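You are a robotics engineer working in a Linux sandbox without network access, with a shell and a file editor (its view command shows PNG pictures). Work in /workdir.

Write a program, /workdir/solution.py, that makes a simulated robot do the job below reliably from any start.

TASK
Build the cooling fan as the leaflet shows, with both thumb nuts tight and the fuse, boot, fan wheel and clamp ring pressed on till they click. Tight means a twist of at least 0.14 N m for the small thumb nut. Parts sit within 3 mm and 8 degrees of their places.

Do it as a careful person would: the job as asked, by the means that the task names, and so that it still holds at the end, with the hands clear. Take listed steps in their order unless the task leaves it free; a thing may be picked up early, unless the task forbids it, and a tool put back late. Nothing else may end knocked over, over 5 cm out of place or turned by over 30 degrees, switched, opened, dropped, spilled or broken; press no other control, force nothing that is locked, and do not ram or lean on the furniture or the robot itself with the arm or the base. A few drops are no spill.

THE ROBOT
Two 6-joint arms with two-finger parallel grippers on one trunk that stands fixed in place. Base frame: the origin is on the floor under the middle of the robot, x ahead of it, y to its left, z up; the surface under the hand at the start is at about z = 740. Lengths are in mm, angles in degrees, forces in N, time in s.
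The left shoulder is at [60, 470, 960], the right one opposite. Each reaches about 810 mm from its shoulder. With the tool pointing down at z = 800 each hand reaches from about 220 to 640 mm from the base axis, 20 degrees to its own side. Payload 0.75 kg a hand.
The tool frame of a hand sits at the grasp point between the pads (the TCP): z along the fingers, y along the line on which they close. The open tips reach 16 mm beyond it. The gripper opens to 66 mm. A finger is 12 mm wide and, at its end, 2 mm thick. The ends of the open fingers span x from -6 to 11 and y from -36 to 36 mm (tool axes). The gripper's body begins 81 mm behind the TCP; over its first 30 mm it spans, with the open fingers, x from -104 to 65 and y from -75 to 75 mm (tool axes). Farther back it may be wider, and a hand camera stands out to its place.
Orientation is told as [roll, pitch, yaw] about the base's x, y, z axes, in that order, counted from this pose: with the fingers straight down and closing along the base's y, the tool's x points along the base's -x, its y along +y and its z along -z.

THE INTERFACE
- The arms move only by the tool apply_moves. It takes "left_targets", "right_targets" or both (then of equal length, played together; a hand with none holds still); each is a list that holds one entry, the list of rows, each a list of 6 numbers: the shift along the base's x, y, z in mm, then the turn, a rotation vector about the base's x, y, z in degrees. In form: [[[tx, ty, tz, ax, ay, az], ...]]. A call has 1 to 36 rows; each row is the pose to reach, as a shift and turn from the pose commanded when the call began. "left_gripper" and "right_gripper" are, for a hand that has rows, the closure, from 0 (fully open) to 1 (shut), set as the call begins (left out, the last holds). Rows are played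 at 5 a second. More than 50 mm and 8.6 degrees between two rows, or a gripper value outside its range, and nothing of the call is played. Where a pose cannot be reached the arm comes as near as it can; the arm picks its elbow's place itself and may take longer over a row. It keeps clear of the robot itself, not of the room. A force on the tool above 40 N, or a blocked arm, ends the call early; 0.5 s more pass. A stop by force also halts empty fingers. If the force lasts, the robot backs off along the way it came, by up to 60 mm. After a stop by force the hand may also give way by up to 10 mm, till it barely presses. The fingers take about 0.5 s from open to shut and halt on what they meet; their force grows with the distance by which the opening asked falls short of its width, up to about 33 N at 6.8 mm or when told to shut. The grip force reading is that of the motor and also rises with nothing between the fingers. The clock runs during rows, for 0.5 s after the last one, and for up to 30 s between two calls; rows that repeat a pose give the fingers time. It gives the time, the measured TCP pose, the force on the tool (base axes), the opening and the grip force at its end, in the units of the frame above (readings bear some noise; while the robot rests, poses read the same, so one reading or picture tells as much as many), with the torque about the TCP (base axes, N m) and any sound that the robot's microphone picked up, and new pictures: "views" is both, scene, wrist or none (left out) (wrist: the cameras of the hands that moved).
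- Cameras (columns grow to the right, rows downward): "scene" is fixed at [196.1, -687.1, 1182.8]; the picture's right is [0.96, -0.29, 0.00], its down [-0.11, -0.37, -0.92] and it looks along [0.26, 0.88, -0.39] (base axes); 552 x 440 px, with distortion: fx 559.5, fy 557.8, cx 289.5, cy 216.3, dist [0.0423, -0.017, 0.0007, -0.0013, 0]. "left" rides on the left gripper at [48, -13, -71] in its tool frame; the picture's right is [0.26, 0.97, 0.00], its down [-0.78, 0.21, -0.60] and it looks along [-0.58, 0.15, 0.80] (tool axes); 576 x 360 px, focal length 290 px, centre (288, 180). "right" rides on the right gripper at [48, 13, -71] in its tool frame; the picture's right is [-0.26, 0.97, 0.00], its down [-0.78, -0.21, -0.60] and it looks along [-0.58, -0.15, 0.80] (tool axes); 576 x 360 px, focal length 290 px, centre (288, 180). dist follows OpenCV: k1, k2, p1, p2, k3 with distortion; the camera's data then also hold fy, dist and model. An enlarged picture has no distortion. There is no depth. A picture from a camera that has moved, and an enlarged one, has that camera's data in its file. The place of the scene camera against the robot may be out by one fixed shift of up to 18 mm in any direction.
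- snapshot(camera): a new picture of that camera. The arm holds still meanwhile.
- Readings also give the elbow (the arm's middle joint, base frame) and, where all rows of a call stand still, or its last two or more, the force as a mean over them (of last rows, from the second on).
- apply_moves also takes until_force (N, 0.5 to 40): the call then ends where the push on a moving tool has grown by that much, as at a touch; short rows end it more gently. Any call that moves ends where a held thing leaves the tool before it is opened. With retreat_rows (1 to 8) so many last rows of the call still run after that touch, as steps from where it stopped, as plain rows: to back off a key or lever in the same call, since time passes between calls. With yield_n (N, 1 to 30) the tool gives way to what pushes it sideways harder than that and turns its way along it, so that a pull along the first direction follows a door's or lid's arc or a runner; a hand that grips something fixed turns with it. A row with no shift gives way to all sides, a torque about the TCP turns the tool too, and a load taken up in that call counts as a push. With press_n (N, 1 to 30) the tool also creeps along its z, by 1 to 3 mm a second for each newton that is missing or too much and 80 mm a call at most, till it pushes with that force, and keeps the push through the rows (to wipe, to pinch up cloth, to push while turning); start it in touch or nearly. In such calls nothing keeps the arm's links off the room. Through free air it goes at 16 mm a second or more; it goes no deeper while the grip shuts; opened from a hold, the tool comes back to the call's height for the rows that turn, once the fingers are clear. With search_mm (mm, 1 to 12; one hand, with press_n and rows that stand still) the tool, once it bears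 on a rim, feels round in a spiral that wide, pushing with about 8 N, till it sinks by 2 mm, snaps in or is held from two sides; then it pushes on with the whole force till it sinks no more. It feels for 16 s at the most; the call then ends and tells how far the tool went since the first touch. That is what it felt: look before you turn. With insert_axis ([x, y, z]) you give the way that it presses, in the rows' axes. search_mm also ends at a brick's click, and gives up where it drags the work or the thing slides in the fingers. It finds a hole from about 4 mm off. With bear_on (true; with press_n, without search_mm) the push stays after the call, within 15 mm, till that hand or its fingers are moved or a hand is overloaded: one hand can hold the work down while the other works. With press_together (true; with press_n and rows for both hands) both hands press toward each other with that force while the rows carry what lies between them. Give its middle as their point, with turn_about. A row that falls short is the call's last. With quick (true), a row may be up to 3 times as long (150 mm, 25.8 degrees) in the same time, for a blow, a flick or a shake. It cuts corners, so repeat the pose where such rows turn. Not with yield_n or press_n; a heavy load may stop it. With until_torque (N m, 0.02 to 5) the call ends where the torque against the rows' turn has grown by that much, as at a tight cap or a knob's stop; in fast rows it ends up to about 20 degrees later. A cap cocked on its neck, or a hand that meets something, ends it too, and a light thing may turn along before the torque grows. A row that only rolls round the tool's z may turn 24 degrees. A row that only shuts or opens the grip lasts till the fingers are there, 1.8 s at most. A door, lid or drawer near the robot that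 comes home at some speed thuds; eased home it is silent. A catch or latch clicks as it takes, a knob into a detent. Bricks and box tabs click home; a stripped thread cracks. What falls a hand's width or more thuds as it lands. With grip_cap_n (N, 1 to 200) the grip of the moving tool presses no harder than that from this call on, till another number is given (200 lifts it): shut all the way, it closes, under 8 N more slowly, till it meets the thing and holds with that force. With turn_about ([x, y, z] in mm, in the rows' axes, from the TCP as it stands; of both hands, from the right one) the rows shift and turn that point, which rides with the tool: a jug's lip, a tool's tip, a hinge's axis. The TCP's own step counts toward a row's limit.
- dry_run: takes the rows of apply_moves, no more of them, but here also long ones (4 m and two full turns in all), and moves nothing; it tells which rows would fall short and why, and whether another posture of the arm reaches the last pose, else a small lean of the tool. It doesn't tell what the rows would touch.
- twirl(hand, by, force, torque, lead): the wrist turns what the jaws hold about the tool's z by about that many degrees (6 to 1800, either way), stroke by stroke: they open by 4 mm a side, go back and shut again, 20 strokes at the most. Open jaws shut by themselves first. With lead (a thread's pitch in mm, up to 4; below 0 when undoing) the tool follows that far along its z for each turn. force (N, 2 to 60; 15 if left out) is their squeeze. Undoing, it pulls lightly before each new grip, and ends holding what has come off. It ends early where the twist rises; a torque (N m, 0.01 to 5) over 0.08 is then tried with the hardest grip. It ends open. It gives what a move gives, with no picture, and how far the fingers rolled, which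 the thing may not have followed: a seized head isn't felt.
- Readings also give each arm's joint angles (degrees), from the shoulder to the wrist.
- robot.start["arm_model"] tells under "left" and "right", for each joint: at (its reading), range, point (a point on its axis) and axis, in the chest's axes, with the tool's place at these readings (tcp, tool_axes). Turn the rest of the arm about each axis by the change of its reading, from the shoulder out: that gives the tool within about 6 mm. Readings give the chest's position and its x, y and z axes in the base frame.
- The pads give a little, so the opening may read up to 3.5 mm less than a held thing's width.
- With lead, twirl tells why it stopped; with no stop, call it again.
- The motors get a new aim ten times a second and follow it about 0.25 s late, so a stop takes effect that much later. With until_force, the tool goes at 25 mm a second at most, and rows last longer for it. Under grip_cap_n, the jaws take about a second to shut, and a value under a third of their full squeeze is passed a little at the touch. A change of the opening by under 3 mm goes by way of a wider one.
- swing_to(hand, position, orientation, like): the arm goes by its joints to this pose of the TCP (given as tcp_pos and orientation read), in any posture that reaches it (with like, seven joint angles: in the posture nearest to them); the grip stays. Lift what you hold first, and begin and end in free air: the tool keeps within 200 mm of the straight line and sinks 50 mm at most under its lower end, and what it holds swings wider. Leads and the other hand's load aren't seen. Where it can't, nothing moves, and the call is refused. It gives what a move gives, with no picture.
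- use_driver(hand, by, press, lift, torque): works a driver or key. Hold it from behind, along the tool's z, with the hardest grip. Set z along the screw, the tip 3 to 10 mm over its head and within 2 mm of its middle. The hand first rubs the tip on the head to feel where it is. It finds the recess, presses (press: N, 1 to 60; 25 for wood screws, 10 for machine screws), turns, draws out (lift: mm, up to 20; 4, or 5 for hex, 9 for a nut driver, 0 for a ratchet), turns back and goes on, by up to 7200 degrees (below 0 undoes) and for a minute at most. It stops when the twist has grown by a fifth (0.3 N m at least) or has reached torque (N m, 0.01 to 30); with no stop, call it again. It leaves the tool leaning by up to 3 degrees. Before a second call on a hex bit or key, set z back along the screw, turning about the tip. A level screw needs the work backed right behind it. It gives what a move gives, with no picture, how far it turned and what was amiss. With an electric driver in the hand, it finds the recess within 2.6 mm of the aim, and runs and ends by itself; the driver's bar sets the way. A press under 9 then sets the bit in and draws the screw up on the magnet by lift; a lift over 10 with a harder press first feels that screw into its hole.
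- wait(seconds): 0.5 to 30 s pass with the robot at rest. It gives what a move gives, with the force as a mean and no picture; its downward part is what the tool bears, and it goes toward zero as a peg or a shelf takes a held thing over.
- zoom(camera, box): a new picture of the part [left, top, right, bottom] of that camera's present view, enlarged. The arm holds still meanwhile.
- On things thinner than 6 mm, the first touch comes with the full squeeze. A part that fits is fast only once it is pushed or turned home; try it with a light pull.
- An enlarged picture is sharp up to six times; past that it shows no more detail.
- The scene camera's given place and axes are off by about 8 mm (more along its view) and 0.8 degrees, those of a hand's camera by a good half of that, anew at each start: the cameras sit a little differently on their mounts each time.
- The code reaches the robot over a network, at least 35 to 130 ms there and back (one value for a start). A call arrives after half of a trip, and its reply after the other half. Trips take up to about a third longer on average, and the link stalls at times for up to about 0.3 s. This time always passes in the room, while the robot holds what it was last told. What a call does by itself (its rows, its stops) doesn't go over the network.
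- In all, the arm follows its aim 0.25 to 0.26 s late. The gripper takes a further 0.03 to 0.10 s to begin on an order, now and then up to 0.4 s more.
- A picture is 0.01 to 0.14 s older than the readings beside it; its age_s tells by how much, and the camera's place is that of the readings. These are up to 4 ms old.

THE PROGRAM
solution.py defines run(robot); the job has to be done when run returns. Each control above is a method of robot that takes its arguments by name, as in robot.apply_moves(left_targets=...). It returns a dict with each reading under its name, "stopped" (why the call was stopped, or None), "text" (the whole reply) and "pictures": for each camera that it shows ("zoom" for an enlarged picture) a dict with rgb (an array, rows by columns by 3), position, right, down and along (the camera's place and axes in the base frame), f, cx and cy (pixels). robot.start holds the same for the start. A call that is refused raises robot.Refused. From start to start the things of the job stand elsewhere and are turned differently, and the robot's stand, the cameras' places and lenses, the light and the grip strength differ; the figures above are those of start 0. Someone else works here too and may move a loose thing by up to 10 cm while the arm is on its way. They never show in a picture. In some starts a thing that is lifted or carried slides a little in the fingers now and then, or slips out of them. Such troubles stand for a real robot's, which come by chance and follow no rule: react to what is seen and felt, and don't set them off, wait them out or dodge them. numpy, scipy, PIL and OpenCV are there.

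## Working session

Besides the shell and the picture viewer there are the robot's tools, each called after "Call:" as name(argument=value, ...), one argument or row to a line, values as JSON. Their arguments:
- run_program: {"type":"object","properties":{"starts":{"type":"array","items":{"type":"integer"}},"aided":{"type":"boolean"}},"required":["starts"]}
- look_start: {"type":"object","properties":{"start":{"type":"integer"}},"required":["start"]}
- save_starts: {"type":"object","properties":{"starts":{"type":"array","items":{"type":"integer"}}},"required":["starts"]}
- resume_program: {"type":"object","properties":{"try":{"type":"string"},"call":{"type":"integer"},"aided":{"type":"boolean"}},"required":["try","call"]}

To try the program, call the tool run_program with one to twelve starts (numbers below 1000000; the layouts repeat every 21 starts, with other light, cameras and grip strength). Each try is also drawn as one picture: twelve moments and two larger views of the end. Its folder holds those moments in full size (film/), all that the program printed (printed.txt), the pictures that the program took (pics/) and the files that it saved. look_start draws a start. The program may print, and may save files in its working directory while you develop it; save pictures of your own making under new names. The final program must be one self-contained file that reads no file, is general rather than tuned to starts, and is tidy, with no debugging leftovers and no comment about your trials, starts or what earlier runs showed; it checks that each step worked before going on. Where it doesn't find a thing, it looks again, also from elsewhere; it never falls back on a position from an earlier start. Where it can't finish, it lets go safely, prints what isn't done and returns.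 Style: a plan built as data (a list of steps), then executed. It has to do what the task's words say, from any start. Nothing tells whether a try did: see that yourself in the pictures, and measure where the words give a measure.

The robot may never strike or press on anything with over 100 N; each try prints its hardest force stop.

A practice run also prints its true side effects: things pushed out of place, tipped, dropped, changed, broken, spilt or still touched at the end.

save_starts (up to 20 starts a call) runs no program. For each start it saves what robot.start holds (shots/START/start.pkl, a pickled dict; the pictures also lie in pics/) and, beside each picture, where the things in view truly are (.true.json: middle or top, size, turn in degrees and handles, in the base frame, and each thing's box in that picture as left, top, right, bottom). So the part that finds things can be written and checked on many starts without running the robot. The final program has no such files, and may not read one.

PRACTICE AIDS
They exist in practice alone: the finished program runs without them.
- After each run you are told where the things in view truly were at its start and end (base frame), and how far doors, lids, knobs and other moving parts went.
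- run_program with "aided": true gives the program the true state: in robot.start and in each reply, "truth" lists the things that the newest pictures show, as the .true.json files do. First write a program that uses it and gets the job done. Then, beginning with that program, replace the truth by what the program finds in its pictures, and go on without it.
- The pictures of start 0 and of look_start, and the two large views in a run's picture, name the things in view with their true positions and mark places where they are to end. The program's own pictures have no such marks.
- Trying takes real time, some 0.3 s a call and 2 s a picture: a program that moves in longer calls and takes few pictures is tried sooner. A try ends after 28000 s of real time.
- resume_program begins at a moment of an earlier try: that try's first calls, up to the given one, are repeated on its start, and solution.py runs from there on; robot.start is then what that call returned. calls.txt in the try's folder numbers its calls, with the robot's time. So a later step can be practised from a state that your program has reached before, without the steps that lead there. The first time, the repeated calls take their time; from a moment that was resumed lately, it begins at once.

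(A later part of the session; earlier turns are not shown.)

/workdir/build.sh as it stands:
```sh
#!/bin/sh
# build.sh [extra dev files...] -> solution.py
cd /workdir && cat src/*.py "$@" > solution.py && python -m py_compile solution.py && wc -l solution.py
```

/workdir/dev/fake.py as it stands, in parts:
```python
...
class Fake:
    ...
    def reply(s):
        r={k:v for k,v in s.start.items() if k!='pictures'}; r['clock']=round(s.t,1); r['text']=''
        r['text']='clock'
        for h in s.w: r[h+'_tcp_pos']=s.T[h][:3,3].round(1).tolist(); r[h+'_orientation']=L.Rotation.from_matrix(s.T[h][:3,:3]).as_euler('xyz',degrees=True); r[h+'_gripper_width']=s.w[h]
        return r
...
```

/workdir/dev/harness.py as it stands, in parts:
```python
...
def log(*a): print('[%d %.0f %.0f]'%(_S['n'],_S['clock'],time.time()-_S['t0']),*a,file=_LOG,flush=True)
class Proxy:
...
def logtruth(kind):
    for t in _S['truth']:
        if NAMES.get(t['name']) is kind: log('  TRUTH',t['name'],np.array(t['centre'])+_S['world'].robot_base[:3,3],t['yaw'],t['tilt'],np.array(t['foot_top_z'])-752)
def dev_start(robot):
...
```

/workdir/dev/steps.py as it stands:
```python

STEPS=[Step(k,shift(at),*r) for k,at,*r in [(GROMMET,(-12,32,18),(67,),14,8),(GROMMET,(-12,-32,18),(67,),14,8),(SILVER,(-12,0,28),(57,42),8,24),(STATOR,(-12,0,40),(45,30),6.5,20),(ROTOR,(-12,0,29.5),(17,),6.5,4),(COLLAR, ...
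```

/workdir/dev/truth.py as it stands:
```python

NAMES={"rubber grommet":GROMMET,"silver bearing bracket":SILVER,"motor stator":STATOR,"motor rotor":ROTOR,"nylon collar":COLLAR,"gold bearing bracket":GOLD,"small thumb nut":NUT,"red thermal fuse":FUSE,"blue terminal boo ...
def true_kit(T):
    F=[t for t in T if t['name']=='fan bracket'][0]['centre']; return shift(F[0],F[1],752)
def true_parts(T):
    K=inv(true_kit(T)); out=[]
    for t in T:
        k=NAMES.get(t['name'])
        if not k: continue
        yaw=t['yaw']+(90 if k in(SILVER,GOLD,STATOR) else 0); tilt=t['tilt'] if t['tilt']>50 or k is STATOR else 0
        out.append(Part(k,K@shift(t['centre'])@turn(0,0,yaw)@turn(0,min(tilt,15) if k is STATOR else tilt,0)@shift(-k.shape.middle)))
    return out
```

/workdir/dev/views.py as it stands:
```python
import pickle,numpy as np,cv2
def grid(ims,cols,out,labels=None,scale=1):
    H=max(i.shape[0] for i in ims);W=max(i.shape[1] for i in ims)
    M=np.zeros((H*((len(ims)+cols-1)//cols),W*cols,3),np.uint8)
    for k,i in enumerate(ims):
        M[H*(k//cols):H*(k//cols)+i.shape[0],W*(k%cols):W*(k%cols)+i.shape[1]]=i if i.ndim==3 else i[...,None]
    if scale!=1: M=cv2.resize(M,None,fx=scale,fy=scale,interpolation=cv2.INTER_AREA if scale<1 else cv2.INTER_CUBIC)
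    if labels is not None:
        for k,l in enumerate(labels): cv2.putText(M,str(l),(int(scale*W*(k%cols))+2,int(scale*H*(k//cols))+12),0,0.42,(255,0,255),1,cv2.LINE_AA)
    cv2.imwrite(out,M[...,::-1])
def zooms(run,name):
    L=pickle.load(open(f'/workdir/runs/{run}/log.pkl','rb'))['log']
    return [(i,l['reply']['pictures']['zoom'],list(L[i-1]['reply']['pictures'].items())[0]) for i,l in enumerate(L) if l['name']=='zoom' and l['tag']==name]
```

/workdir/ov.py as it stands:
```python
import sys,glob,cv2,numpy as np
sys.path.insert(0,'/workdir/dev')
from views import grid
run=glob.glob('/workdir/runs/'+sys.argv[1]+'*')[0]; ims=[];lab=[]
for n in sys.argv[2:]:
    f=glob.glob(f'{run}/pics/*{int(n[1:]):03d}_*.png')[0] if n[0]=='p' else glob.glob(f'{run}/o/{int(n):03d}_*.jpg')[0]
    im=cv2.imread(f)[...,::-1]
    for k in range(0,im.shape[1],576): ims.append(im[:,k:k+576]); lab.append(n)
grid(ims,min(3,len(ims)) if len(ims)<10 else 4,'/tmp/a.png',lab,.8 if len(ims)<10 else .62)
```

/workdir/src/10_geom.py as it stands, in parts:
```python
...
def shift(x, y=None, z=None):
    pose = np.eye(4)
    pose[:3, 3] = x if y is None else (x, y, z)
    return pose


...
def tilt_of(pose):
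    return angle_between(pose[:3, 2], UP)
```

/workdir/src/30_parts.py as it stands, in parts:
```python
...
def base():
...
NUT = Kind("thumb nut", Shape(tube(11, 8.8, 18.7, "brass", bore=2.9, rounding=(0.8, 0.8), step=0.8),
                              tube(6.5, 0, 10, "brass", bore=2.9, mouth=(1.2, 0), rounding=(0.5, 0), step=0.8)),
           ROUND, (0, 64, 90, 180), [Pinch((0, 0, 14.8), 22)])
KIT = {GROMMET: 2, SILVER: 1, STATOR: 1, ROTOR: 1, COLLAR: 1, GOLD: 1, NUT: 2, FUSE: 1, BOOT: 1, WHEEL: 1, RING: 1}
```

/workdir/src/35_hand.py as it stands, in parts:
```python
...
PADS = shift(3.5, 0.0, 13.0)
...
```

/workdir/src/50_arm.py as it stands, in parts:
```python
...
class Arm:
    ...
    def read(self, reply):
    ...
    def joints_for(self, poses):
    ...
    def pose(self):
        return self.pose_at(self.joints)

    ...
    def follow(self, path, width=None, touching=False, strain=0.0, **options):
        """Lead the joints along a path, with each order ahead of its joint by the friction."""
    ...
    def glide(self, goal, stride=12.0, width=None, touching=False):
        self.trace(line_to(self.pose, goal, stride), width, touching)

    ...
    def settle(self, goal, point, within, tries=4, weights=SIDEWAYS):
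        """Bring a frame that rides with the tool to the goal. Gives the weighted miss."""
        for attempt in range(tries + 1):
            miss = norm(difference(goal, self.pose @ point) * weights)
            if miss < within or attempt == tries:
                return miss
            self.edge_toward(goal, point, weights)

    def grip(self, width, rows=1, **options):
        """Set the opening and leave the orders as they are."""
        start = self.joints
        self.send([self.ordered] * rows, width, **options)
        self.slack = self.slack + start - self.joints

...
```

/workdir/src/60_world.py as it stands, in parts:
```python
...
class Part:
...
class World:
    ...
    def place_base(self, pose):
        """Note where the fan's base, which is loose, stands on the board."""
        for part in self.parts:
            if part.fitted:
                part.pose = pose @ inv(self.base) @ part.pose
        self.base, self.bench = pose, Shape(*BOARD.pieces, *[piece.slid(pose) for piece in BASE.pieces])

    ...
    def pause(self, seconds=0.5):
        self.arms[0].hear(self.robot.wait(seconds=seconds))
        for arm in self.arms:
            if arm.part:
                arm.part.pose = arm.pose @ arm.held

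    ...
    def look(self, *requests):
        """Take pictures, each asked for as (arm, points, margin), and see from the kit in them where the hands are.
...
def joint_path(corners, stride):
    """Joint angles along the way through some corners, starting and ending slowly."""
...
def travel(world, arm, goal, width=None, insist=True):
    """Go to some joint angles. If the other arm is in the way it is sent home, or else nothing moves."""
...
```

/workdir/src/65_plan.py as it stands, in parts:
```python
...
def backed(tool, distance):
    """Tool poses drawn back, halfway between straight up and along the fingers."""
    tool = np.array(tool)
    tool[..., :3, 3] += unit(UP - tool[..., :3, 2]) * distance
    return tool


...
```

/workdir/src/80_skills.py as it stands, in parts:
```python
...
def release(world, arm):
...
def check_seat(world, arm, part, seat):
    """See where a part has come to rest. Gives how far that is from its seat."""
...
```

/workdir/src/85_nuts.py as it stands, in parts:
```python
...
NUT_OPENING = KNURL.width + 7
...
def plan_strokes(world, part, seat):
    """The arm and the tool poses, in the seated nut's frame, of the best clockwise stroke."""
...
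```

```bash
cd /workdir; grep -vE "bearings|  grip|edge|refit|-145" runs/024_start7/log.txt | cut -c1-170
```

```text
[3 515 436]     glide [-14.77   8.35 138.43] miss [-0.32  0.8  -4.44  0.1   0.53 -0.32] F [13.4 11.3 -2.9]
[7 516 439] SEATED [ 0.49 -0.22  5.74  0.07  0.56  0.07]
[7 516 439]   TRUTH small thumb nut [-12.  32.  88.] 94.0 0 [79. 98.]
[7 516 439] left 13 30.00000000019847 [[-48.25  54.75  47.06  26.06  58.24 -56.74]
 [-33.79  58.98  38.67 -26.27  66.06  64.54]]
[8 522 442]   travel right [  8. -25. 118.   0.  70.   0.] True
[9 524 443]   travel left [-49.  52.  47.  26.  61. -56.] True
[13 526 447]     glide [-13.17  29.93 107.55] miss [ 1.66 -3.35  3.91 -0.65 -0.5   0.05] F [-2.5  1.2  1.8]
[14 527 447] at [0.27 0.49 5.08] F [-0.2 -1.1  1.4] T [-0.11 -0.01 -0.02] lag [ 0.01 -0.14 -1.02  0.17  0.84  0.05] 28.8
[15 528 450] grip [-0.26 -0.16  4.79] F [ 2.3 -3.5  1.9] T [-0.08  0.14 -0.01] lag [ 0.17 -0.17 -1.08 -0.16  0.89  0.39] 20.9
[16 532 468] turn [-1.24 -0.74  4.48] F [-3.4 -0.2  0.3] T [-0.09 -0.22  0.08] lag [ 0.23  0.26 -1.98 -0.13  1.71 -0.16] 20.9
[17 533 474] open [-1.17 -0.94  4.59] F [-4.4  2.1 -0.4] T [-0.06 -0.11  0.05] lag [ 0.21  0.02 -1.48 -0.1   1.34 -0.17] 29.0
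[18 536 475] back [-3.67  0.45  1.53] F [-7.   8.5  0.9] T [-0.11  0.01 -0.02] lag [-0.06 -0.19 -1.43  0.57  0.62 -0.48] 29.0
[20 538 476] at [ 1.25 -0.88  7.75] F [-7.4  9.   0.5] T [-0.06 -0.06 -0.08] lag [-0.05 -0.39 -1.12 -0.13  0.31  0.09] 29.0
[21 539 479] grip [ 1.28 -0.08  7.55] F [-8.8  9.8  2. ] T [ 0.02 -0.08 -0.06] lag [-0.14 -0.38 -1.1   0.06  0.18 -0.01] 20.9
[22 542 495] turn [-1.04 -2.86  7.69] F [-8.3  3.4  0.5] T [-0.05 -0.26  0.11] lag [ 0.43 -0.01 -1.21 -0.19  0.92 -0.12] 20.9
[23 544 501] open [-1.04 -2.99  7.8 ] F [-5.1  2.4 -0.4] T [-0.05 -0.1   0.06] lag [ 0.4  -0.03 -1.19 -0.06  0.9  -0.27] 29.0
[28 545 505] SEATED [-0.12 -0.05  4.67  2.96  0.25 -1.92]
[28 545 505]   TRUTH small thumb nut [-12.  32.  88.] -91.0 0 [78. 97.]
[29 549 507] back [-2.77  0.03  2.79] F [-6.8  8.1  0.4] T [-0.07  0.02 -0.03] lag [-0.02 -0.11 -1.71  0.39  0.8   0.09] 29.0
[31 551 508] at [-0.8   0.07  3.92] F [-4.5  4.5  1.2] T [-0.05 -0.11 -0.1 ] lag [-0.03 -0.3  -1.57 -0.12  0.82  0.57] 29.0
[32 552 511] grip [-1.14  0.62  3.82] F [-6.9  8.8 -0.3] T [-0.24 -0.06 -0.11] lag [-0.01 -0.38 -1.39 -0.17  0.46  0.67] 20.9
[33 555 523] turn [-1.12  0.19  3.68] F [-10.7   6.7  -0.1] T [ 0.05 -0.24  0.06] lag [ 0.21 -0.61 -1.1  -0.37  0.23 -0.07] 20.9
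[34 556 525] open [0.35 0.42 6.32] F [-10.2   6.5   0.2] T [-0.02 -0.15  0.1 ] lag [ 0.   -0.97  0.01 -0.09 -0.54 -0.13] 29.0
[35 559 527] back [-1.48 -0.26  5.97] F [-7.8  8.1  0.3] T [-0.06 -0.02 -0.03] lag [ 0.12 -0.08 -1.74 -0.04  0.63  0.36] 29.0
[36 560 527] at [ 0.08 -0.93  4.59] F [-7.6  9.3  1.1] T [-0.13 -0.07 -0.03] lag [ 0.13 -0.32 -1.25  0.16  0.4   0.19] 29.0
[37 560 529] grip [0.73 0.44 4.8 ] F [-9.1 10.4  1.5] T [-0.16 -0.08 -0.07] lag [ 0.05 -0.5  -0.83  0.12 -0.13  0.14] 20.9
[38 564 541] turn [-1.15 -1.37  4.57] F [-7.5  2.9  0.6] T [-0.09 -0.18  0.07] lag [ 0.53 -0.25 -1.42 -0.26  0.79  0.06] 20.9
[39 565 544] open [-1.05 -1.56  4.67] F [-4.2  2.8 -0.6] T [-0.03 -0.08  0.03] lag [ 0.53 -0.38 -1.14 -0.26  0.61  0.03] 28.8
[43 566 546] SEATED [-0.04 -0.02  4.17  2.93  0.46 -2.41]
[43 566 546]   TRUTH small thumb nut [-12.  32.  87.] 82.0 0 [78. 97.]
[44 570 548] back [-0.22  2.07  4.83] F [-7.1  8.2  1.1] T [-0.1  -0.03 -0.04] lag [-0.01 -0.   -1.83  0.04  0.77  0.01] 28.8
[45 570 548] at [0.39 0.75 4.03] F [-7.9  9.5  0.5] T [ 0.   -0.07 -0.04] lag [ 0.03 -0.15 -1.63 -0.52  0.48  0.42] 28.8
[46 572 551] grip [0.03 0.48 3.71] F [-6.6  8.1  2. ] T [ 0.03 -0.04 -0.05] lag [-0.02 -0.1  -1.72 -0.2   0.59  0.39] 20.7
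[47 575 563] turn [-0.76 -0.66  3.76] F [-4.4  2.4 -0.5] T [ 0.07 -0.13  0.03] lag [ 0.17 -0.37 -1.39 -0.24  0.52 -0.39] 20.7
[48 576 565] open [-1.33 -0.35  5.49] F [-11.5   7.    0.1] T [-0.05 -0.1   0.05] lag [ 0.11 -0.48 -0.85 -0.14 -0.21 -0.39] 28.6
[49 579 566] back [-1.7  -0.89  3.83] F [-6.7  9.6 -0.4] T [-0.1  -0.03 -0.03] lag [ 0.07  0.04 -1.99  0.    0.95  0.27] 28.6
[50 580 566] at [0.   0.15 3.67] F [-8.   9.3 -0.1] T [-0.15  0.   -0.03] lag [ 0.09 -0.13 -1.73 -0.01  0.7   0.21] 28.6
[51 581 569] grip [1.39 0.62 3.48] F [-6.3  6.6  0.5] T [-0.1  -0.1  -0.06] lag [ 0.04 -0.65 -0.76 -0.11  0.03 -0.05] 20.7
[52 584 582] turn [-0.89 -1.96  3.35] F [-7.   3.8  0.5] T [ 0.04 -0.17  0.06] lag [ 0.43 -0.06 -1.8  -0.08  1.2  -0.34] 20.7
[53 585 586] open [-0.8  -2.06  3.45] F [-3.4  2.2 -0.4] T [-0.06 -0.09  0.06] lag [ 0.42 -0.17 -1.56 -0.08  1.04 -0.38] 28.6
[57 586 587] SEATED [-0.06  0.05  3.83  2.86  0.84 -0.79]
[57 586 587]   TRUTH small thumb nut [-12.  32.  87.] -103.0 0 [77. 96.]
[58 590 589] back [-0.83  1.04  1.36] F [-6.7  8.8  0.3] T [-0.1  -0.01 -0.04] lag [ 0.03 -0.26 -1.55  0.04  0.57  0.25] 28.6
[60 592 590] at [-0.13 -0.85  4.04] F [ 0.2 -1.2  1.1] T [0.07 0.14 0.04] lag [ 0.05 -0.53 -0.92  0.61  0.29 -0.15] 28.6
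[61 593 592] grip [0.41 0.94 4.16] F [-4.6  5.7  0.3] T [-0.19  0.11  0.  ] lag [ 0.02 -0.35 -1.31  0.19  0.35  0.11] 20.5
[62 596 604] turn [-0.5  -0.58  4.17] F [-9.4  6.3  1.2] T [ 0.08 -0.17  0.09] lag [ 0.43 -0.34 -0.79 -0.18  0.08  0.15] 20.7
[63 598 609] open [-0.51 -0.61  4.28] F [-3.8  2.1  1.2] T [-0.04 -0.08  0.04] lag [ 0.38 -0.39 -0.7  -0.02 -0.01 -0.11] 28.6
[64 600 610] back [0.45 0.89 2.17] F [-7.1  7.3  0.3] T [-0.07  0.04 -0.02] lag [ 0.02 -0.4  -1.15  0.35  0.34 -0.16] 28.6
[65 601 611] at [0.09 0.03 2.85] F [-7.6  8.3  0.4] T [-0.06 -0.12 -0.12] lag [ 0.03 -0.52 -1.11  0.06  0.36  0.15] 28.6
[66 602 613] grip [0.25 0.98 2.96] F [-7.9  9.1  0.2] T [-0.25 -0.13 -0.07] lag [ 0.   -0.65 -0.81  0.01 -0.09  0.26] 20.7
[67 605 628] turn [-0.61 -0.21  2.7 ] F [-7.6  3.1  0.8] T [ 0.07 -0.24  0.05] lag [ 0.3   0.01 -2.2   0.03  1.22 -0.44] 20.7
[68 607 631] open [-0.62 -0.31  2.81] F [-2.2  1.4  0.5] T [-0.06 -0.05  0.06] lag [ 0.29 -0.12 -1.93  0.06  0.99 -0.57] 28.6
[72 608 633] SEATED [-0.01 -0.03  3.38  2.93  0.37 -1.88]
[72 608 633]   TRUTH small thumb nut [-12.  32.  86.] 73.0 0 [77. 96.]
[73 612 635] back [-0.72  0.34  4.14] F [-8.4  9.1  0.9] T [-0.11 -0.01 -0.04] lag [-0.04 -0.07 -1.67  0.4   0.74 -0.39] 28.6
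[74 613 635] CHECKPOINT 7 call 585
```

```bash
cd /workdir
cat > dev/x4.py <<'EOF'

def run(robot):
    w,first,extra=dev_start(robot); a=[a for a in w.arms if a.part][0]; p=a.part; seat=w.base@STEPS[first].seat
    try:
        release(w,a); p.fitted=True
        arm,arc=plan_strokes(w,p,seat); log(arm.name,len(arc),180-tilt_of(arc[0]),arm.joints_for(seat@arc[[0,-1]]))
        h=5
        travel(w,arm,arm.joints_for(backed(shift(0,0,h)@seat@arc[0],25)),NUT_OPENING); w.look((arm,p.cloud,15))
        arm.glide(shift(0,0,h)@seat@arc[0],8)
        def st(t): log(t,(arm.pose@PADS)[:3,3]-seat[:3,3]-(0,0,14.8),'F',arm.force,'T',arm.torque,'lag',arm.ordered-arm.joints,arm.width,arm.reply[arm.name+'_grasp_force'])
        caps=[10,10,15,20,200,200]
        for k in range(36):
            J=arm.joints_for(shift(0,0,h)@seat@arc)
            arm.settle(shift(0,0,h)@seat@arc[0]@PADS,PADS,1.8,2,np.array([1,1,.7,.2,.2,.1])); st('at')
            arm.follow([arm.joints]*2+list(joint_path(J,70)),0,True,quick=True,grip_cap_n=caps[0]); st('turn')
            tight=arm.torque[2]>.17
            if tight:
                caps.pop(0); arm.grip(NUT_OPENING,grip_cap_n=200); st('open')
            else: h=max(h-.2,0)
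            arm.follow([arm.joints]*1+list(joint_path(J[::-1],70)),NUT_OPENING,quick=True,grip_cap_n=200); st('back')
            if k%4==0 or tight:
                log('SEATED',check_seat(w,arm,p,seat)); logtruth(NUT)
            if not caps: break
    except Exception: log(traceback.format_exc()); print(traceback.format_exc()[-100:])
EOF
./build.sh dev/truth.py dev/harness.py dev/steps.py dev/x4.py; python ov.py 023_start7 62 63 64 66 67
```

```text
1827 solution.py
```

Call:
resume_program(
  try="023_start7",
  call=511,
  aided=true,
)

```text
start 7: the program ran to its end; ended at 844 s after 124 calls; force stops 0; side effects: none; picture: runs/025_start7/film.png
truly, at the start (base frame, mm): rubber grommet middle [442.0, 192.0, 757.0], turned 92.0 degrees; rubber grommet middle [485.0, 141.0, 757.0], turned 31.0 degrees; silver bearing bracket middle [605.0, 312.0, 754.0], turned 108.0 degrees; motor stator middle [399.0, 78.0, 762.0], turned 74.0 degrees; motor rotor middle [606.0, 220.0, 793.0], turned 97.0 degrees; nylon collar middle [333.0, -55.0, 744.0], turned -137.0 degrees; gold bearing bracket middle [436.0, -190.0, 762.0], turned 88.0 degrees; small thumb nut middle [507.0, -265.0, 761.0], turned 131.0 degrees; small thumb nut middle [477.0, -135.0, 761.0], turned -178.0 degrees; red thermal fuse middle [434.0, -267.0, 760.0], turned -176.0 degrees; blue terminal boot middle [579.0, -90.0, 760.0], turned -24.0 degrees; fan wheel middle [645.0, -252.0, 772.0], turned -126.0 degrees; clamp ring middle [320.0, 14.0, 744.0], turned 105.0 degrees; fan bracket middle [562.0, 10.0, 794.0], turned -90.0 degrees; fan job board middle [555.0, 10.0, 752.0], turned -90.0 degrees
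truly, at the end (base frame, mm): rubber grommet middle [550.0, 42.0, 775.0], turned 46.0 degrees; rubber grommet middle [550.0, -22.0, 775.0], turned 73.0 degrees; silver bearing bracket middle [550.0, 10.0, 786.0], turned 91.0 degrees; motor stator middle [566.0, 10.0, 803.0], turned -90.0 degrees; motor rotor middle [550.0, 10.0, 823.0], turned 81.0 degrees; nylon collar middle [550.0, 10.0, 813.0], turned -77.0 degrees; gold bearing bracket middle [550.0, 10.0, 818.0], turned 90.0 degrees; small thumb nut middle [550.0, 42.0, 835.0], turned 93.0 degrees; small thumb nut middle [477.0, -135.0, 761.0], turned -178.0 degrees; red thermal fuse middle [434.0, -267.0, 760.0], turned -176.0 degrees; blue terminal boot middle [579.0, -90.0, 760.0], turned -24.0 degrees; fan wheel middle [645.0, -252.0, 772.0], turned -126.0 degrees; clamp ring middle [320.0, 14.0, 744.0], turned 105.0 degrees; fan bracket middle [562.0, 10.0, 794.0], turned -90.0 degrees; fan job board middle [555.0, 10.0, 752.0], turned -90.0 degrees; fan leaflet middle [816.0, 94.0, 873.0], turned -89.0 degrees
```

```bash
cd /workdir; grep -E "turn|TRUTH|TEXT|open|Error" runs/025_start7/log.txt | grep -v -- -145 | cut -c1-150; grep back runs/025_start7/log.txt | head -6 | cut -c1-60
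```

```text
[12 530 33] turn [-1.46 -2.17  6.34] F [-10.8   6.    0.2] T [ 0.   -0.19  0.07] lag [ 0.37 -0.36 -1.08  0.08  0.26 -0.18] 20.9 9.3
[18 535 39]   TRUTH small thumb nut [-12.  32.  88.] 13.0 0 [78. 97.]
[20 541 53] turn [-0.95 -0.46  5.37] F [-7.7  4.   0.4] T [-0.07 -0.19  0.08] lag [ 0.11 -0.78 -0.09 -0.2   0.02  0.11] 20.9 8.3
[23 550 72] turn [-0.97 -1.41  4.94] F [-11.2   7.8   1.8] T [-0.01 -0.11  0.07] lag [ 0.25 -0.09 -1.47 -0.11  0.59  0.09] 20.9 9.9
[25 559 91] turn [-1.18 -1.97  4.17] F [-9.3  5.4  0.1] T [-0.11 -0.13  0.07] lag [ 0.36 -0.15 -1.6   0.1   0.7  -0.33] 20.9 8.5
[27 567 108] turn [-1.08 -3.15  4.77] F [-10.3   6.4   0.6] T [-0.07 -0.12  0.07] lag [ 0.48 -0.37 -1.07 -0.21  0.47  0.13] 20.9 8.6
[32 572 112]   TRUTH small thumb nut [-12.  32.  87.] 15.0 0 [78. 97.]
[34 578 128] turn [-0.88  0.71  3.01] F [-6.5  2.3  0.2] T [ 0.   -0.17  0.11] lag [ 0.14 -0.31 -1.35 -0.13  0.88 -0.06] 20.9 8.4
[37 587 146] turn [-0.82 -2.86  4.25] F [-7.4  3.4  0.3] T [-0.03 -0.2   0.1 ] lag [ 0.27 -0.25 -1.52  0.04  0.9  -0.39] 20.9 8.7
[39 595 162] turn [-1.07 -1.09  3.69] F [-7.6  3.7  0.4] T [-0.03 -0.18  0.1 ] lag [ 0.25 -0.23 -1.45 -0.02  0.69  0.  ] 20.9 8.7
[41 603 180] turn [-0.78 -2.4   4.5 ] F [-10.7   5.9   0.9] T [-0.03 -0.13  0.1 ] lag [ 0.29 -0.13 -1.43  0.21  0.71 -0.19] 20.9 7.7
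[46 608 184]   TRUTH small thumb nut [-12.  32.  86.] 14.0 0 [77. 96.]
[47 613 199] turn [-0.43 -1.47  3.16] F [-8.2  4.6  0.3] T [-0.06 -0.18  0.08] lag [ 0.25 -0.93 -0.03 -0.24 -0.21  0.35] 20.9 8.9
[49 622 216] turn [-0.63 -1.06  4.07] F [-10.9   7.1   0.7] T [ 0.   -0.21  0.09] lag [ 0.21 -0.69 -0.31 -0.18 -0.32 -0.05] 20.9 8.7
[51 630 231] turn [-0.7  -1.8   2.67] F [-9.4  4.   0.4] T [-0.03 -0.22  0.11] lag [ 0.28 -0.33 -1.21 -0.17  0.49  0.16] 20.9 8.9
[53 638 246] turn [-0.66 -2.26  2.75] F [-8.7  4.4 -0.8] T [-0.09 -0.14  0.09] lag [ 0.33 -0.38 -1.04 -0.26  0.47  0.21] 20.9 8.7
[58 643 250]   TRUTH small thumb nut [-12.  32.  86.] 14.0 0 [76. 95.]
[59 648 261] turn [-0.43 -1.5   3.  ] F [-7.9  4.1  1.2] T [-0.07 -0.21  0.08] lag [ 0.18 -0.29 -1.31  0.28  0.72 -0.34] 20.9 9.1
[61 656 273] turn [-0.33 -1.33  2.33] F [-9.9  6.2  1.7] T [ 0.   -0.06  0.07] lag [ 0.26 -0.26 -1.1  -0.18  0.34  0.25] 20.9 9.2
[63 664 286] turn [-0.62 -1.56  2.47] F [-8.6  4.6  0.2] T [-0.02 -0.09  0.07] lag [ 0.3   0.1  -2.06  0.02  1.26 -0.02] 20.9 8.6
[65 673 299] turn [-0.61 -1.96  2.54] F [-9.1  4.9  0.2] T [-0.03 -0.23  0.05] lag [ 0.29 -0.13 -1.26 -0.1   0.58 -0.13] 20.9 8.9
[70 678 304]   TRUTH small thumb nut [-12.  32.  85.] 15.0 0 [75. 94.]
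[71 683 314] turn [-0.64 -2.18  2.3 ] F [-8.4  3.9 -0.6] T [-0.07 -0.07  0.08] lag [ 0.28 -0.15 -1.4  -0.01  0.81  0.13] 20.9 8.6
[73 691 327] turn [-0.23 -2.25  2.76] F [-6.   2.4 -0.1] T [-0.01 -0.12  0.07] lag [ 0.27 -0.14 -1.41 -0.12  0.92 -0.09] 20.9 9.4
[75 700 340] turn [-0.61 -1.15  2.22] F [-7.4  3.4 -0.6] T [-0.01 -0.17  0.1 ] lag [ 0.07  0.13 -2.11  0.27  1.2  -0.43] 20.9 8.6
[77 708 352] turn [-0.54 -1.66  1.29] F [-7.6  4.2  0.3] T [-0.06 -0.18  0.1 ] lag [ 0.19 -0.72 -0.22 -0.14 -0.3  -0.11] 20.9 8.8
[82 713 357]   TRUTH small thumb nut [-12.  32.  84.] 15.0 0 [74. 93.]
[83 718 368] turn [-0.57 -1.13  1.52] F [-7.9  4.4  0.5] T [ 0.   -0.09  0.13] lag [ 0.27 -0.15 -1.49 -0.12  0.78  0.05] 20.9 9.0
[85 726 380] turn [-0.41 -0.88  1.81] F [-11.5   6.    2.5] T [-0.01 -0.15  0.09] lag [ 0.19 -0.19 -1.13 -0.21  0.37  0.15] 20.9 9.3
[87 735 393] turn [-0.5  -1.28  0.39] F [-7.8  4.4 -0.1] T [-0.05 -0.14  0.14] lag [ 0.23 -0.26 -1.31 -0.24  0.66  0.46] 21.1 9.4
[89 744 402] turn [-0.46  0.2   0.55] F [-11.1   8.3   2. ] T [ 0.02 -0.11  0.11] lag [ 0.   -0.68 -0.38 -0.22 -0.4   0.26] 21.1 8.8
[94 748 408]   TRUTH small thumb nut [-12.  32.  83.] 99.0 0 [74. 93.]
[95 753 414] turn [-0.24  0.88 -1.14] F [-8.9  4.9  0.8] T [-0.02 -0.15  0.04] lag [ 0.07 -0.35 -1.15 -0.23  0.17  0.13] 21.1 8.3
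[97 762 423] turn [-0.04  1.17 -0.67] F [-4.4  2.6 -0.4] T [0.08 0.07 0.  ] lag [-0.01 -0.64 -0.49 -0.3  -0.12  0.16] 21.1 8.3
[99 770 432] turn [-0.08 -0.01 -0.57] F [-4.4  3.4  1. ] T [ 0.03 -0.02  0.07] lag [ 0.09 -0.23 -1.37 -0.05  0.6   0.13] 21.1 8.5
[101 779 441] turn [-0.11 -0.27  0.04] F [-9.3  6.4 -0.1] T [-0.06 -0.1   0.07] lag [ 0.16 -0.53 -0.75 -0.41 -0.03  0.3 ] 21.1 10.0
[106 784 445]   TRUTH small thumb nut [-12.  32.  83.] 97.0 0 [74. 93.]
[107 788 452] turn [-0.12  1.05 -0.48] F [-11.    7.1   0.8] T [ 0.04 -0.12  0.04] lag [ 0.14 -0.18 -1.47 -0.04  0.45 -0.06] 21.3 10.1
[109 797 461] turn [-0.1   0.11  0.21] F [-10.9   7.1   0.5] T [-0.02 -0.11  0.08] lag [ 0.14 -0.24 -1.31 -0.3   0.39  0.13] 21.3 10.1
[111 805 469] turn [-0.29 -0.45 -0.39] F [-8.1  4.8 -0.1] T [ 0.03 -0.19  0.09] lag [ 0.11 -0.01 -1.79 -0.09  0.79  0.16] 21.3 8.7
[113 814 478] turn [-0.22  0.8  -0.39] F [-10.1   6.    1.1] T [-0.01 -0.15  0.14] lag [ 0.03 -0.03 -1.79 -0.2   0.73 -0.06] 21.3 9.6
[118 819 483]   TRUTH small thumb nut [-12.  32.  83.] 95.0 0 [74. 93.]
[119 824 489] turn [-0.28 -0.66 -0.1 ] F [-9.6  5.5  0.5] T [-0.06 -0.09  0.09] lag [ 0.19 -0.3  -1.08 -0.24  0.2   0.51] 21.3 10.2
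[121 832 498] turn [-0.33 -0.68 -0.43] F [-3.2  1.9  0.4] T [ 0.08 -0.01  0.05] lag [ 0.22 -0.38 -1.03 -0.26  0.13  0.44] 21.3 9.7
[123 840 507] turn [-0.26 -0.48 -0.04] F [-10.6   6.2   1.3] T [-0.02 -0.17  0.12] lag [ 0.16 -0.16 -1.4  -0.29  0.55  0.66] 21.3 10.3
[13 534 36] back [-0.07  0.88  4.77] F [-7.5  8.4  0.4] T [-
[21 545 56] back [-1.79  1.23  4.38] F [-7.6  8.2 -0.3] T [-
[24 554 76] back [-1.02 -0.83  4.37] F [-7.1  7.6  0.5] T [-
[26 562 94] back [-0.1   0.1   4.38] F [-7.6  8.1 -0.3] T [-
[28 571 110] back [ 0.71 -0.4   4.26] F [-7.   8.2  0.1] T [
[35 582 130] back [-2.1   1.63  2.37] F [-6.6  8.7 -0.5] T [
```

View /tmp/a.png

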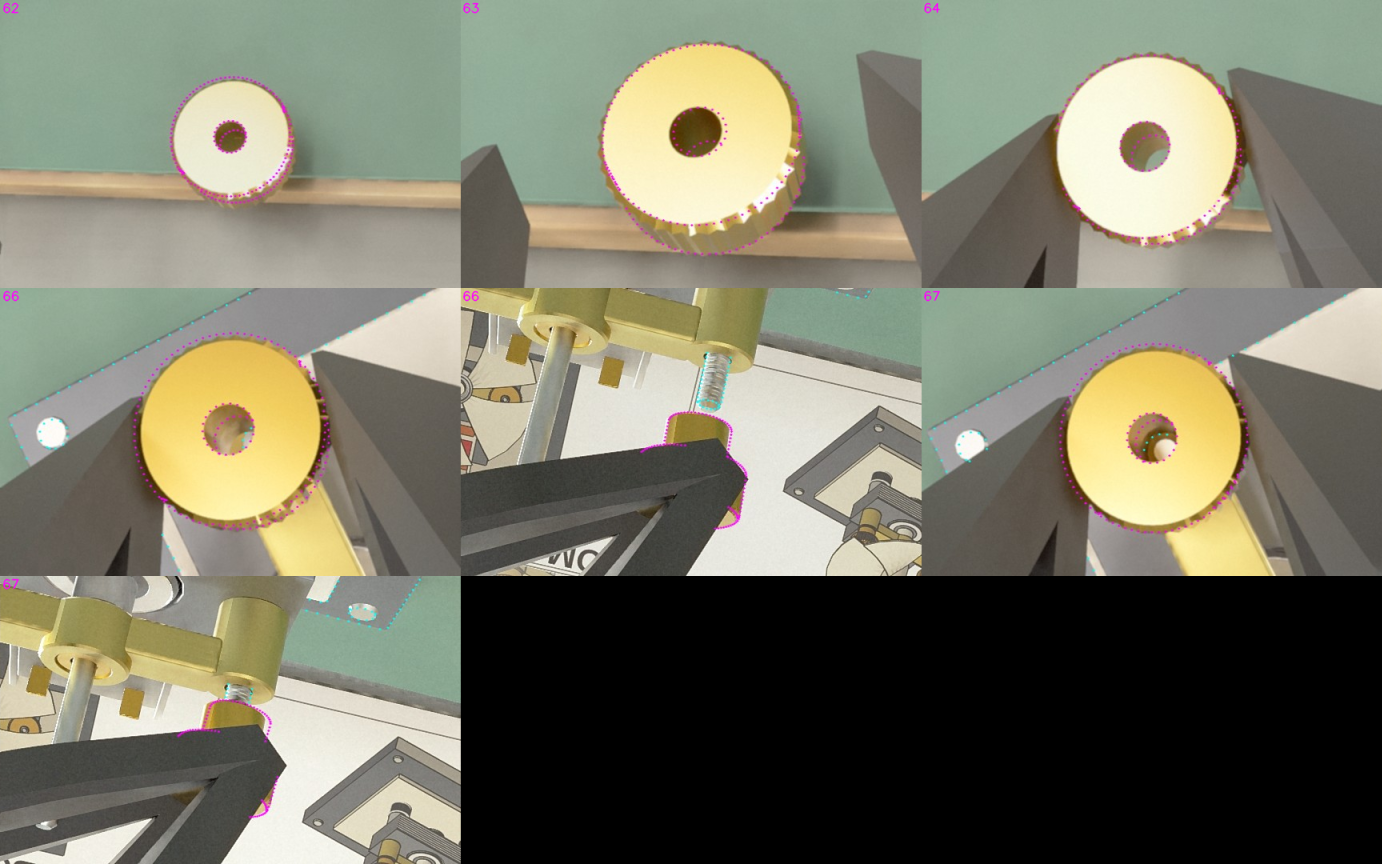

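```bash
cd /workdir
cat > dev/x5.py <<'EOF'

def at597(robot):
    robot=Proxy(robot); robot.start['pictures']=pickle.load(open('/workdir/shots/0/start.pkl','rb'))['pictures']
    w=_S['world']=World(robot)
    st=pickle.load(open(sorted(glob.glob('/workdir/runs/025_start7/o/*.pkl'))[-8],'rb'))['state']; K={k.name:k for k in KIT}; _S['n0']=597
    w.place_base(st['fan']); w.robot_base=st['base']; w.parts=[Part(K[n],**d) for n,d in st['parts']]
    for a,(d,i) in zip(w.arms,st['arms']): a.__dict__.update(d); a.read(robot.start)
    f=open('/workdir/runs/025_start7/rec.pkl','rb')
    while True:
        r=pickle.load(f)
        if r['n']==85: w.arms[0].ordered=r['o1']; log(r['q1'],w.arms[0].joints); return w
def run(robot):
    w=at597(robot); seat=w.base@STEPS[7].seat; p=[p for p in w.parts if p.kind is NUT and p.fitted][0]
    try:
        arm,arc=plan_strokes(w,p,seat)
        def st(t): log(t,'F',arm.force,'T',arm.torque,'lag',arm.ordered-arm.joints,arm.width,arm.reply[arm.name+'_grasp_force'],[x['yaw'] for x in _S['truth'] if 'nut' in x['name']])
        J=arm.joints_for(shift(0,0,.3)@seat@arc); w.look((arm.other,p.cloud,10))
        for k in range(5):
            arm.settle(seat@arc[0]@PADS,PADS,1.8,2,np.array([1,1,.7,.2,.2,.1])); st('at')
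            arm.grip(0,grip_cap_n=200)
            if k<2:
                for j in J[1:]: arm.follow([j],touching=True); st(' step')
            else:
                arm.follow(joint_path(J,(70,150,150)[k-2]),0,True,quick=True); st('turn'); w.pause(); st('wait')
            arm.grip(NUT_OPENING); w.look((arm.other,p.cloud,10)); st('open')
            arm.follow(joint_path(J[::-1],150),quick=True)
    except Exception: log(traceback.format_exc()); print(traceback.format_exc()[-100:])
EOF
grep -E "^\[8[5-7] " runs/025_start7/log.txt | cut -c1-40; ./build.sh dev/truth.py dev/harness.py dev/steps.py dev/x5.py
```

```text
[85 726 380] turn [-0.41 -0.88  1.81] F 
[86 731 384] back [ 0.17  0.36 -0.02] F 
[86 731 384] at [ 0.17  0.36 -0.02] F [-
[87 735 393] turn [-0.5  -1.28  0.39] F 
1830 solution.py
```

Call:
resume_program(
  try="025_start7",
  call=597,
  aided=true,
)

```text
start 7: the program ran to its end; ended at 790 s after 57 calls; force stops 0; side effects: none; picture: runs/026_start7/film.png
truly, at the start (base frame, mm): rubber grommet middle [442.0, 192.0, 757.0], turned 92.0 degrees; rubber grommet middle [485.0, 141.0, 757.0], turned 31.0 degrees; silver bearing bracket middle [605.0, 312.0, 754.0], turned 108.0 degrees; motor stator middle [399.0, 78.0, 762.0], turned 74.0 degrees; motor rotor middle [606.0, 220.0, 793.0], turned 97.0 degrees; nylon collar middle [333.0, -55.0, 744.0], turned -137.0 degrees; gold bearing bracket middle [436.0, -190.0, 762.0], turned 88.0 degrees; small thumb nut middle [507.0, -265.0, 761.0], turned 131.0 degrees; small thumb nut middle [477.0, -135.0, 761.0], turned -178.0 degrees; red thermal fuse middle [434.0, -267.0, 760.0], turned -176.0 degrees; blue terminal boot middle [579.0, -90.0, 760.0], turned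 -24.0 degrees; fan wheel middle [645.0, -252.0, 772.0], turned -126.0 degrees; clamp ring middle [320.0, 14.0, 744.0], turned 105.0 degrees; fan bracket middle [562.0, 10.0, 794.0], turned -90.0 degrees; fan job board middle [555.0, 10.0, 752.0], turned -90.0 degrees
truly, at the end (base frame, mm): rubber grommet middle [548.0, 43.0, 775.0], turned 47.0 degrees; rubber grommet middle [549.0, -21.0, 775.0], turned 74.0 degrees; silver bearing bracket middle [549.0, 11.0, 786.0], turned 91.0 degrees; motor stator middle [565.0, 12.0, 803.0], turned -89.0 degrees; motor rotor middle [549.0, 11.0, 823.0], turned 82.0 degrees; nylon collar middle [549.0, 11.0, 813.0], turned -76.0 degrees; gold bearing bracket middle [548.0, 11.0, 818.0], turned 91.0 degrees; small thumb nut middle [548.0, 43.0, 835.0], turned 74.0 degrees; small thumb nut middle [477.0, -135.0, 761.0], turned -178.0 degrees; red thermal fuse middle [434.0, -267.0, 760.0], turned -176.0 degrees; blue terminal boot middle [579.0, -90.0, 760.0], turned -24.0 degrees; fan wheel middle [645.0, -252.0, 772.0], turned -126.0 degrees; clamp ring middle [320.0, 14.0, 744.0], turned 105.0 degrees; fan bracket middle [561.0, 11.0, 794.0], turned -89.0 degrees; fan job board middle [555.0, 10.0, 752.0], turned -90.0 degrees; fan leaflet middle [816.0, 94.0, 873.0], turned -89.0 degrees
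```

```bash
cd /workdir; grep -vE "bearings|edge|  grip" runs/026_start7/log.txt | cut -c1-150
```

```text
[0 0 381] [-48.37  54.45  47.31  26.06  58.31 -56.46] [-48.36  54.4   47.4   26.07  58.26 -56.47]
[2 732 382] at F [-5.9  8.4  1. ] T [-0.1   0.02 -0.04] lag [-0.2  -0.37 -1.13  0.37  0.35 -0.  ] 28.8 0.2 [-166.0, -178.0]
[4 734 385]  step F [ 7.5 -8.1  1. ] T [0.07 0.12 0.08] lag [ 0.18 -2.13  0.24 -0.61 -0.36  0.73] 20.5 23.3 [-173.0, -178.0]
[5 734 387]  step F [ 11.9 -12.9  -2.6] T [0.14 0.06 0.01] lag [ 0.18 -2.25  0.01 -0.6   0.15  0.55] 20.5 24.1 [179.0, -178.0]
[6 735 390]  step F [ 12.7 -11.6  -2.7] T [ 0.14 -0.01  0.03] lag [ 0.09 -2.16 -0.29 -0.34  0.63  0.15] 20.5 24.2 [171.0, -178.0]
[7 736 392]  step F [ 12.1 -11.8  -3.2] T [ 0.07 -0.1   0.04] lag [ 0.03 -2.2  -0.31  0.05  0.56 -0.23] 20.5 23.8 [164.0, -178.0]
[8 737 394]  step F [ 12.  -11.4  -3.3] T [0.11 0.05 0.04] lag [ 0.13 -2.22 -0.32 -0.26  0.59  0.52] 20.5 23.7 [157.0, -178.0]
[9 738 397]  step F [  0.9  -1.1 -11.5] T [-0.11 -0.2   0.03] lag [ 0.15 -1.96 -1.25 -0.07  0.28  0.03] 20.7 23.9 [149.0, -178.0]
[10 738 399]  step F [-8.9  5.8 -0.3] T [ 0.03 -0.17  0.06] lag [ 0.12 -0.35 -1.42  0.08  0.21 -0.36] 20.5 24.0 [141.0, -178.0]
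[11 739 400]  step F [-9.7  7.5  1.5] T [-0.01 -0.25  0.05] lag [ 0.16 -0.38 -1.05 -0.16 -0.11  0.1 ] 20.5 23.9 [134.0, -178.0]
[12 740 402]  step F [-8.8  6.5  1.8] T [-0.1  -0.17  0.05] lag [ 0.17 -0.24 -1.17 -0.05  0.16 -0.01] 20.5 23.7 [126.0, -178.0]
[13 741 404]  step F [-10.8   7.3   3. ] T [ 0.07 -0.21  0.09] lag [ 0.17 -0.15 -1.26 -0.07  0.16  0.11] 20.5 23.6 [119.0, -178.0]
[14 742 405]  step F [-11.9   7.4   3.2] T [-0.01 -0.19  0.08] lag [ 0.17 -0.16 -1.11 -0.07 -0.07 -0.  ] 20.5 24.0 [112.0, -178.0]
[15 742 407]  step F [-10.6   7.3   3.2] T [ 0.05 -0.15  0.14] lag [ 0.16  0.02 -1.41  0.13  0.33  0.15] 20.5 23.9 [104.0, -178.0]
[18 745 409] open F [-8.2  5.4  1.3] T [-0.1  -0.03  0.03] lag [ 0.13 -0.35 -1.14  0.06  0.15 -0.06] 28.6 0.1 [104.0, -178.0]
[19 747 410] at F [-7.1  8.7 -0.3] T [-0.1   0.03 -0.07] lag [-0.16 -0.13 -1.59  0.21  0.71 -0.24] 28.6 0.0 [104.0, -178.0]
[21 749 413]  step F [ 4.9 -6.   3.2] T [0.26 0.06 0.14] lag [ 0.17 -1.73 -0.33 -0.55 -0.3   0.97] 20.5 24.1 [98.0, -178.0]
[22 750 415]  step F [ 6.9 -7.7  0.5] T [ 0.24 -0.03  0.24] lag [ 0.1  -1.74 -0.45 -0.15  0.1   0.95] 20.7 24.1 [91.0, -178.0]
[23 750 416]  step F [ 6.1 -8.1  0.7] T [0.16 0.03 0.27] lag [ 0.14 -1.86 -0.24 -0.28 -0.1   1.55] 20.7 23.6 [85.0, -178.0]
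[24 751 418]  step F [ 8.6 -8.6 -1.1] T [0.18 0.01 0.3 ] lag [ 0.19 -1.84 -0.59 -0.62  0.41  2.1 ] 20.7 23.6 [79.0, -178.0]
[25 752 419]  step F [ 7.8 -8.5  0.2] T [0.18 0.06 0.22] lag [ 0.18 -1.97 -0.26 -0.35 -0.04  1.3 ] 20.9 24.1 [77.0, -178.0]
[26 753 421]  step F [ 7.8 -7.4 -0.5] T [0.13 0.01 0.11] lag [ 0.22 -1.92 -0.54 -0.34  0.39  0.84] 20.9 24.2 [77.0, -178.0]
[27 754 422]  step F [-9.3  5.8  1.2] T [ 0.01 -0.17  0.07] lag [ 0.09 -0.15 -1.62  0.21  0.57 -0.21] 20.7 24.2 [77.0, -178.0]
[28 754 424]  step F [-3.6  3.   1.9] T [0.21 0.18 0.11] lag [ 0.12 -0.44 -0.86  0.17 -0.14  0.83] 20.7 24.3 [77.0, -178.0]
[29 755 425]  step F [-7.4  5.1  1.6] T [ 0.03 -0.16  0.22] lag [ 0.14 -0.19 -1.38  0.35  0.51  0.54] 20.9 23.6 [76.0, -178.0]
[30 756 427]  step F [-8.8  5.1  1.5] T [ 0.01 -0.13  0.18] lag [ 0.15 -0.09 -1.59  0.25  0.59  0.41] 20.9 24.2 [76.0, -178.0]
[31 757 428]  step F [-10.    5.8   1.2] T [ 0.04 -0.13  0.06] lag [ 0.22 -0.28 -1.14 -0.09  0.19  0.27] 20.7 24.4 [76.0, -178.0]
[32 758 430]  step F [-8.5  5.   1.2] T [ 0.01 -0.12  0.27] lag [ 0.22 -0.08 -1.61  0.05  0.6   0.78] 20.7 23.8 [76.0, -178.0]
[35 760 432] open F [-10.6   7.1   1.5] T [-0.13 -0.05  0.08] lag [ 0.06 -0.33 -1.12 -0.05  0.12 -0.52] 28.6 0.0 [76.0, -178.0]
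[36 762 433] at F [-6.9  8.4  1.3] T [-0.08 -0.01 -0.05] lag [-0.08 -0.04 -1.85  0.06  0.8   0.18] 28.6 0.1 [76.0, -178.0]
[38 767 441] turn F [-10.7   6.1   1. ] T [-0.04 -0.08  0.23] lag [ 0.27 -0.31 -1.34 -0.04  0.37  1.17] 20.7 24.9 [75.0, -178.0]
[39 768 443] wait F [-9.3  5.2  0.9] T [-0.02  0.05  0.19] lag [ 0.28 -0.25 -1.45 -0.06  0.47  1.07] 20.5 24.1 [75.0, -178.0]
[42 770 445] open F [-9.5  6.2  0.7] T [-0.09 -0.06  0.01] lag [ 0.1  -0.44 -1.08 -0.    0.24 -0.24] 28.6 0.0 [75.0, -178.0]
[43 772 446] at F [-7.8  8.5  0.5] T [-0.11 -0.01 -0.03] lag [-0.14  0.06 -2.02  0.27  0.95 -0.19] 28.6 0.0 [75.0, -178.0]
[45 776 451] turn F [-10.3   5.1  -0.2] T [ 0.   -0.16  0.22] lag [ 0.22 -0.38 -1.1   0.08  0.18  0.59] 20.7 23.6 [74.0, -178.0]
[46 777 453] wait F [-9.1  5.6  0.1] T [-0.03 -0.05  0.15] lag [ 0.2  -0.49 -0.88  0.11 -0.01  0.43] 20.5 23.6 [74.0, -178.0]
[49 779 455] open F [ 5.2 -3.5 -0.3] T [ 0.05  0.1  -0.05] lag [ 0.04 -0.6  -1.25  0.1   0.46 -0.68] 28.6 0.0 [74.0, -178.0]
[50 781 456] at F [-6.3  8.5  0.4] T [-0.09  0.   -0.02] lag [-0.05  0.05 -2.05  0.11  0.92 -0.1 ] 28.6 0.0 [74.0, -178.0]
[52 784 461] turn F [-9.7  4.9 -0.2] T [-0.05 -0.14  0.24] lag [ 0.41 -0.18 -1.52 -0.14  0.67  1.07] 20.7 24.3 [74.0, -178.0]
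[53 786 463] wait F [-8.1  4.9  0.9] T [-0.01 -0.07  0.16] lag [ 0.4  -0.24 -1.41 -0.12  0.57  0.99] 20.5 24.3 [74.0, -178.0]
[56 788 465] open F [-10.1   6.2  -0.3] T [-0.14 -0.08  0.05] lag [-0.08 -0.49 -0.84 -0.05 -0.09 -0.28] 28.6 0.1 [74.0, -178.0]
```

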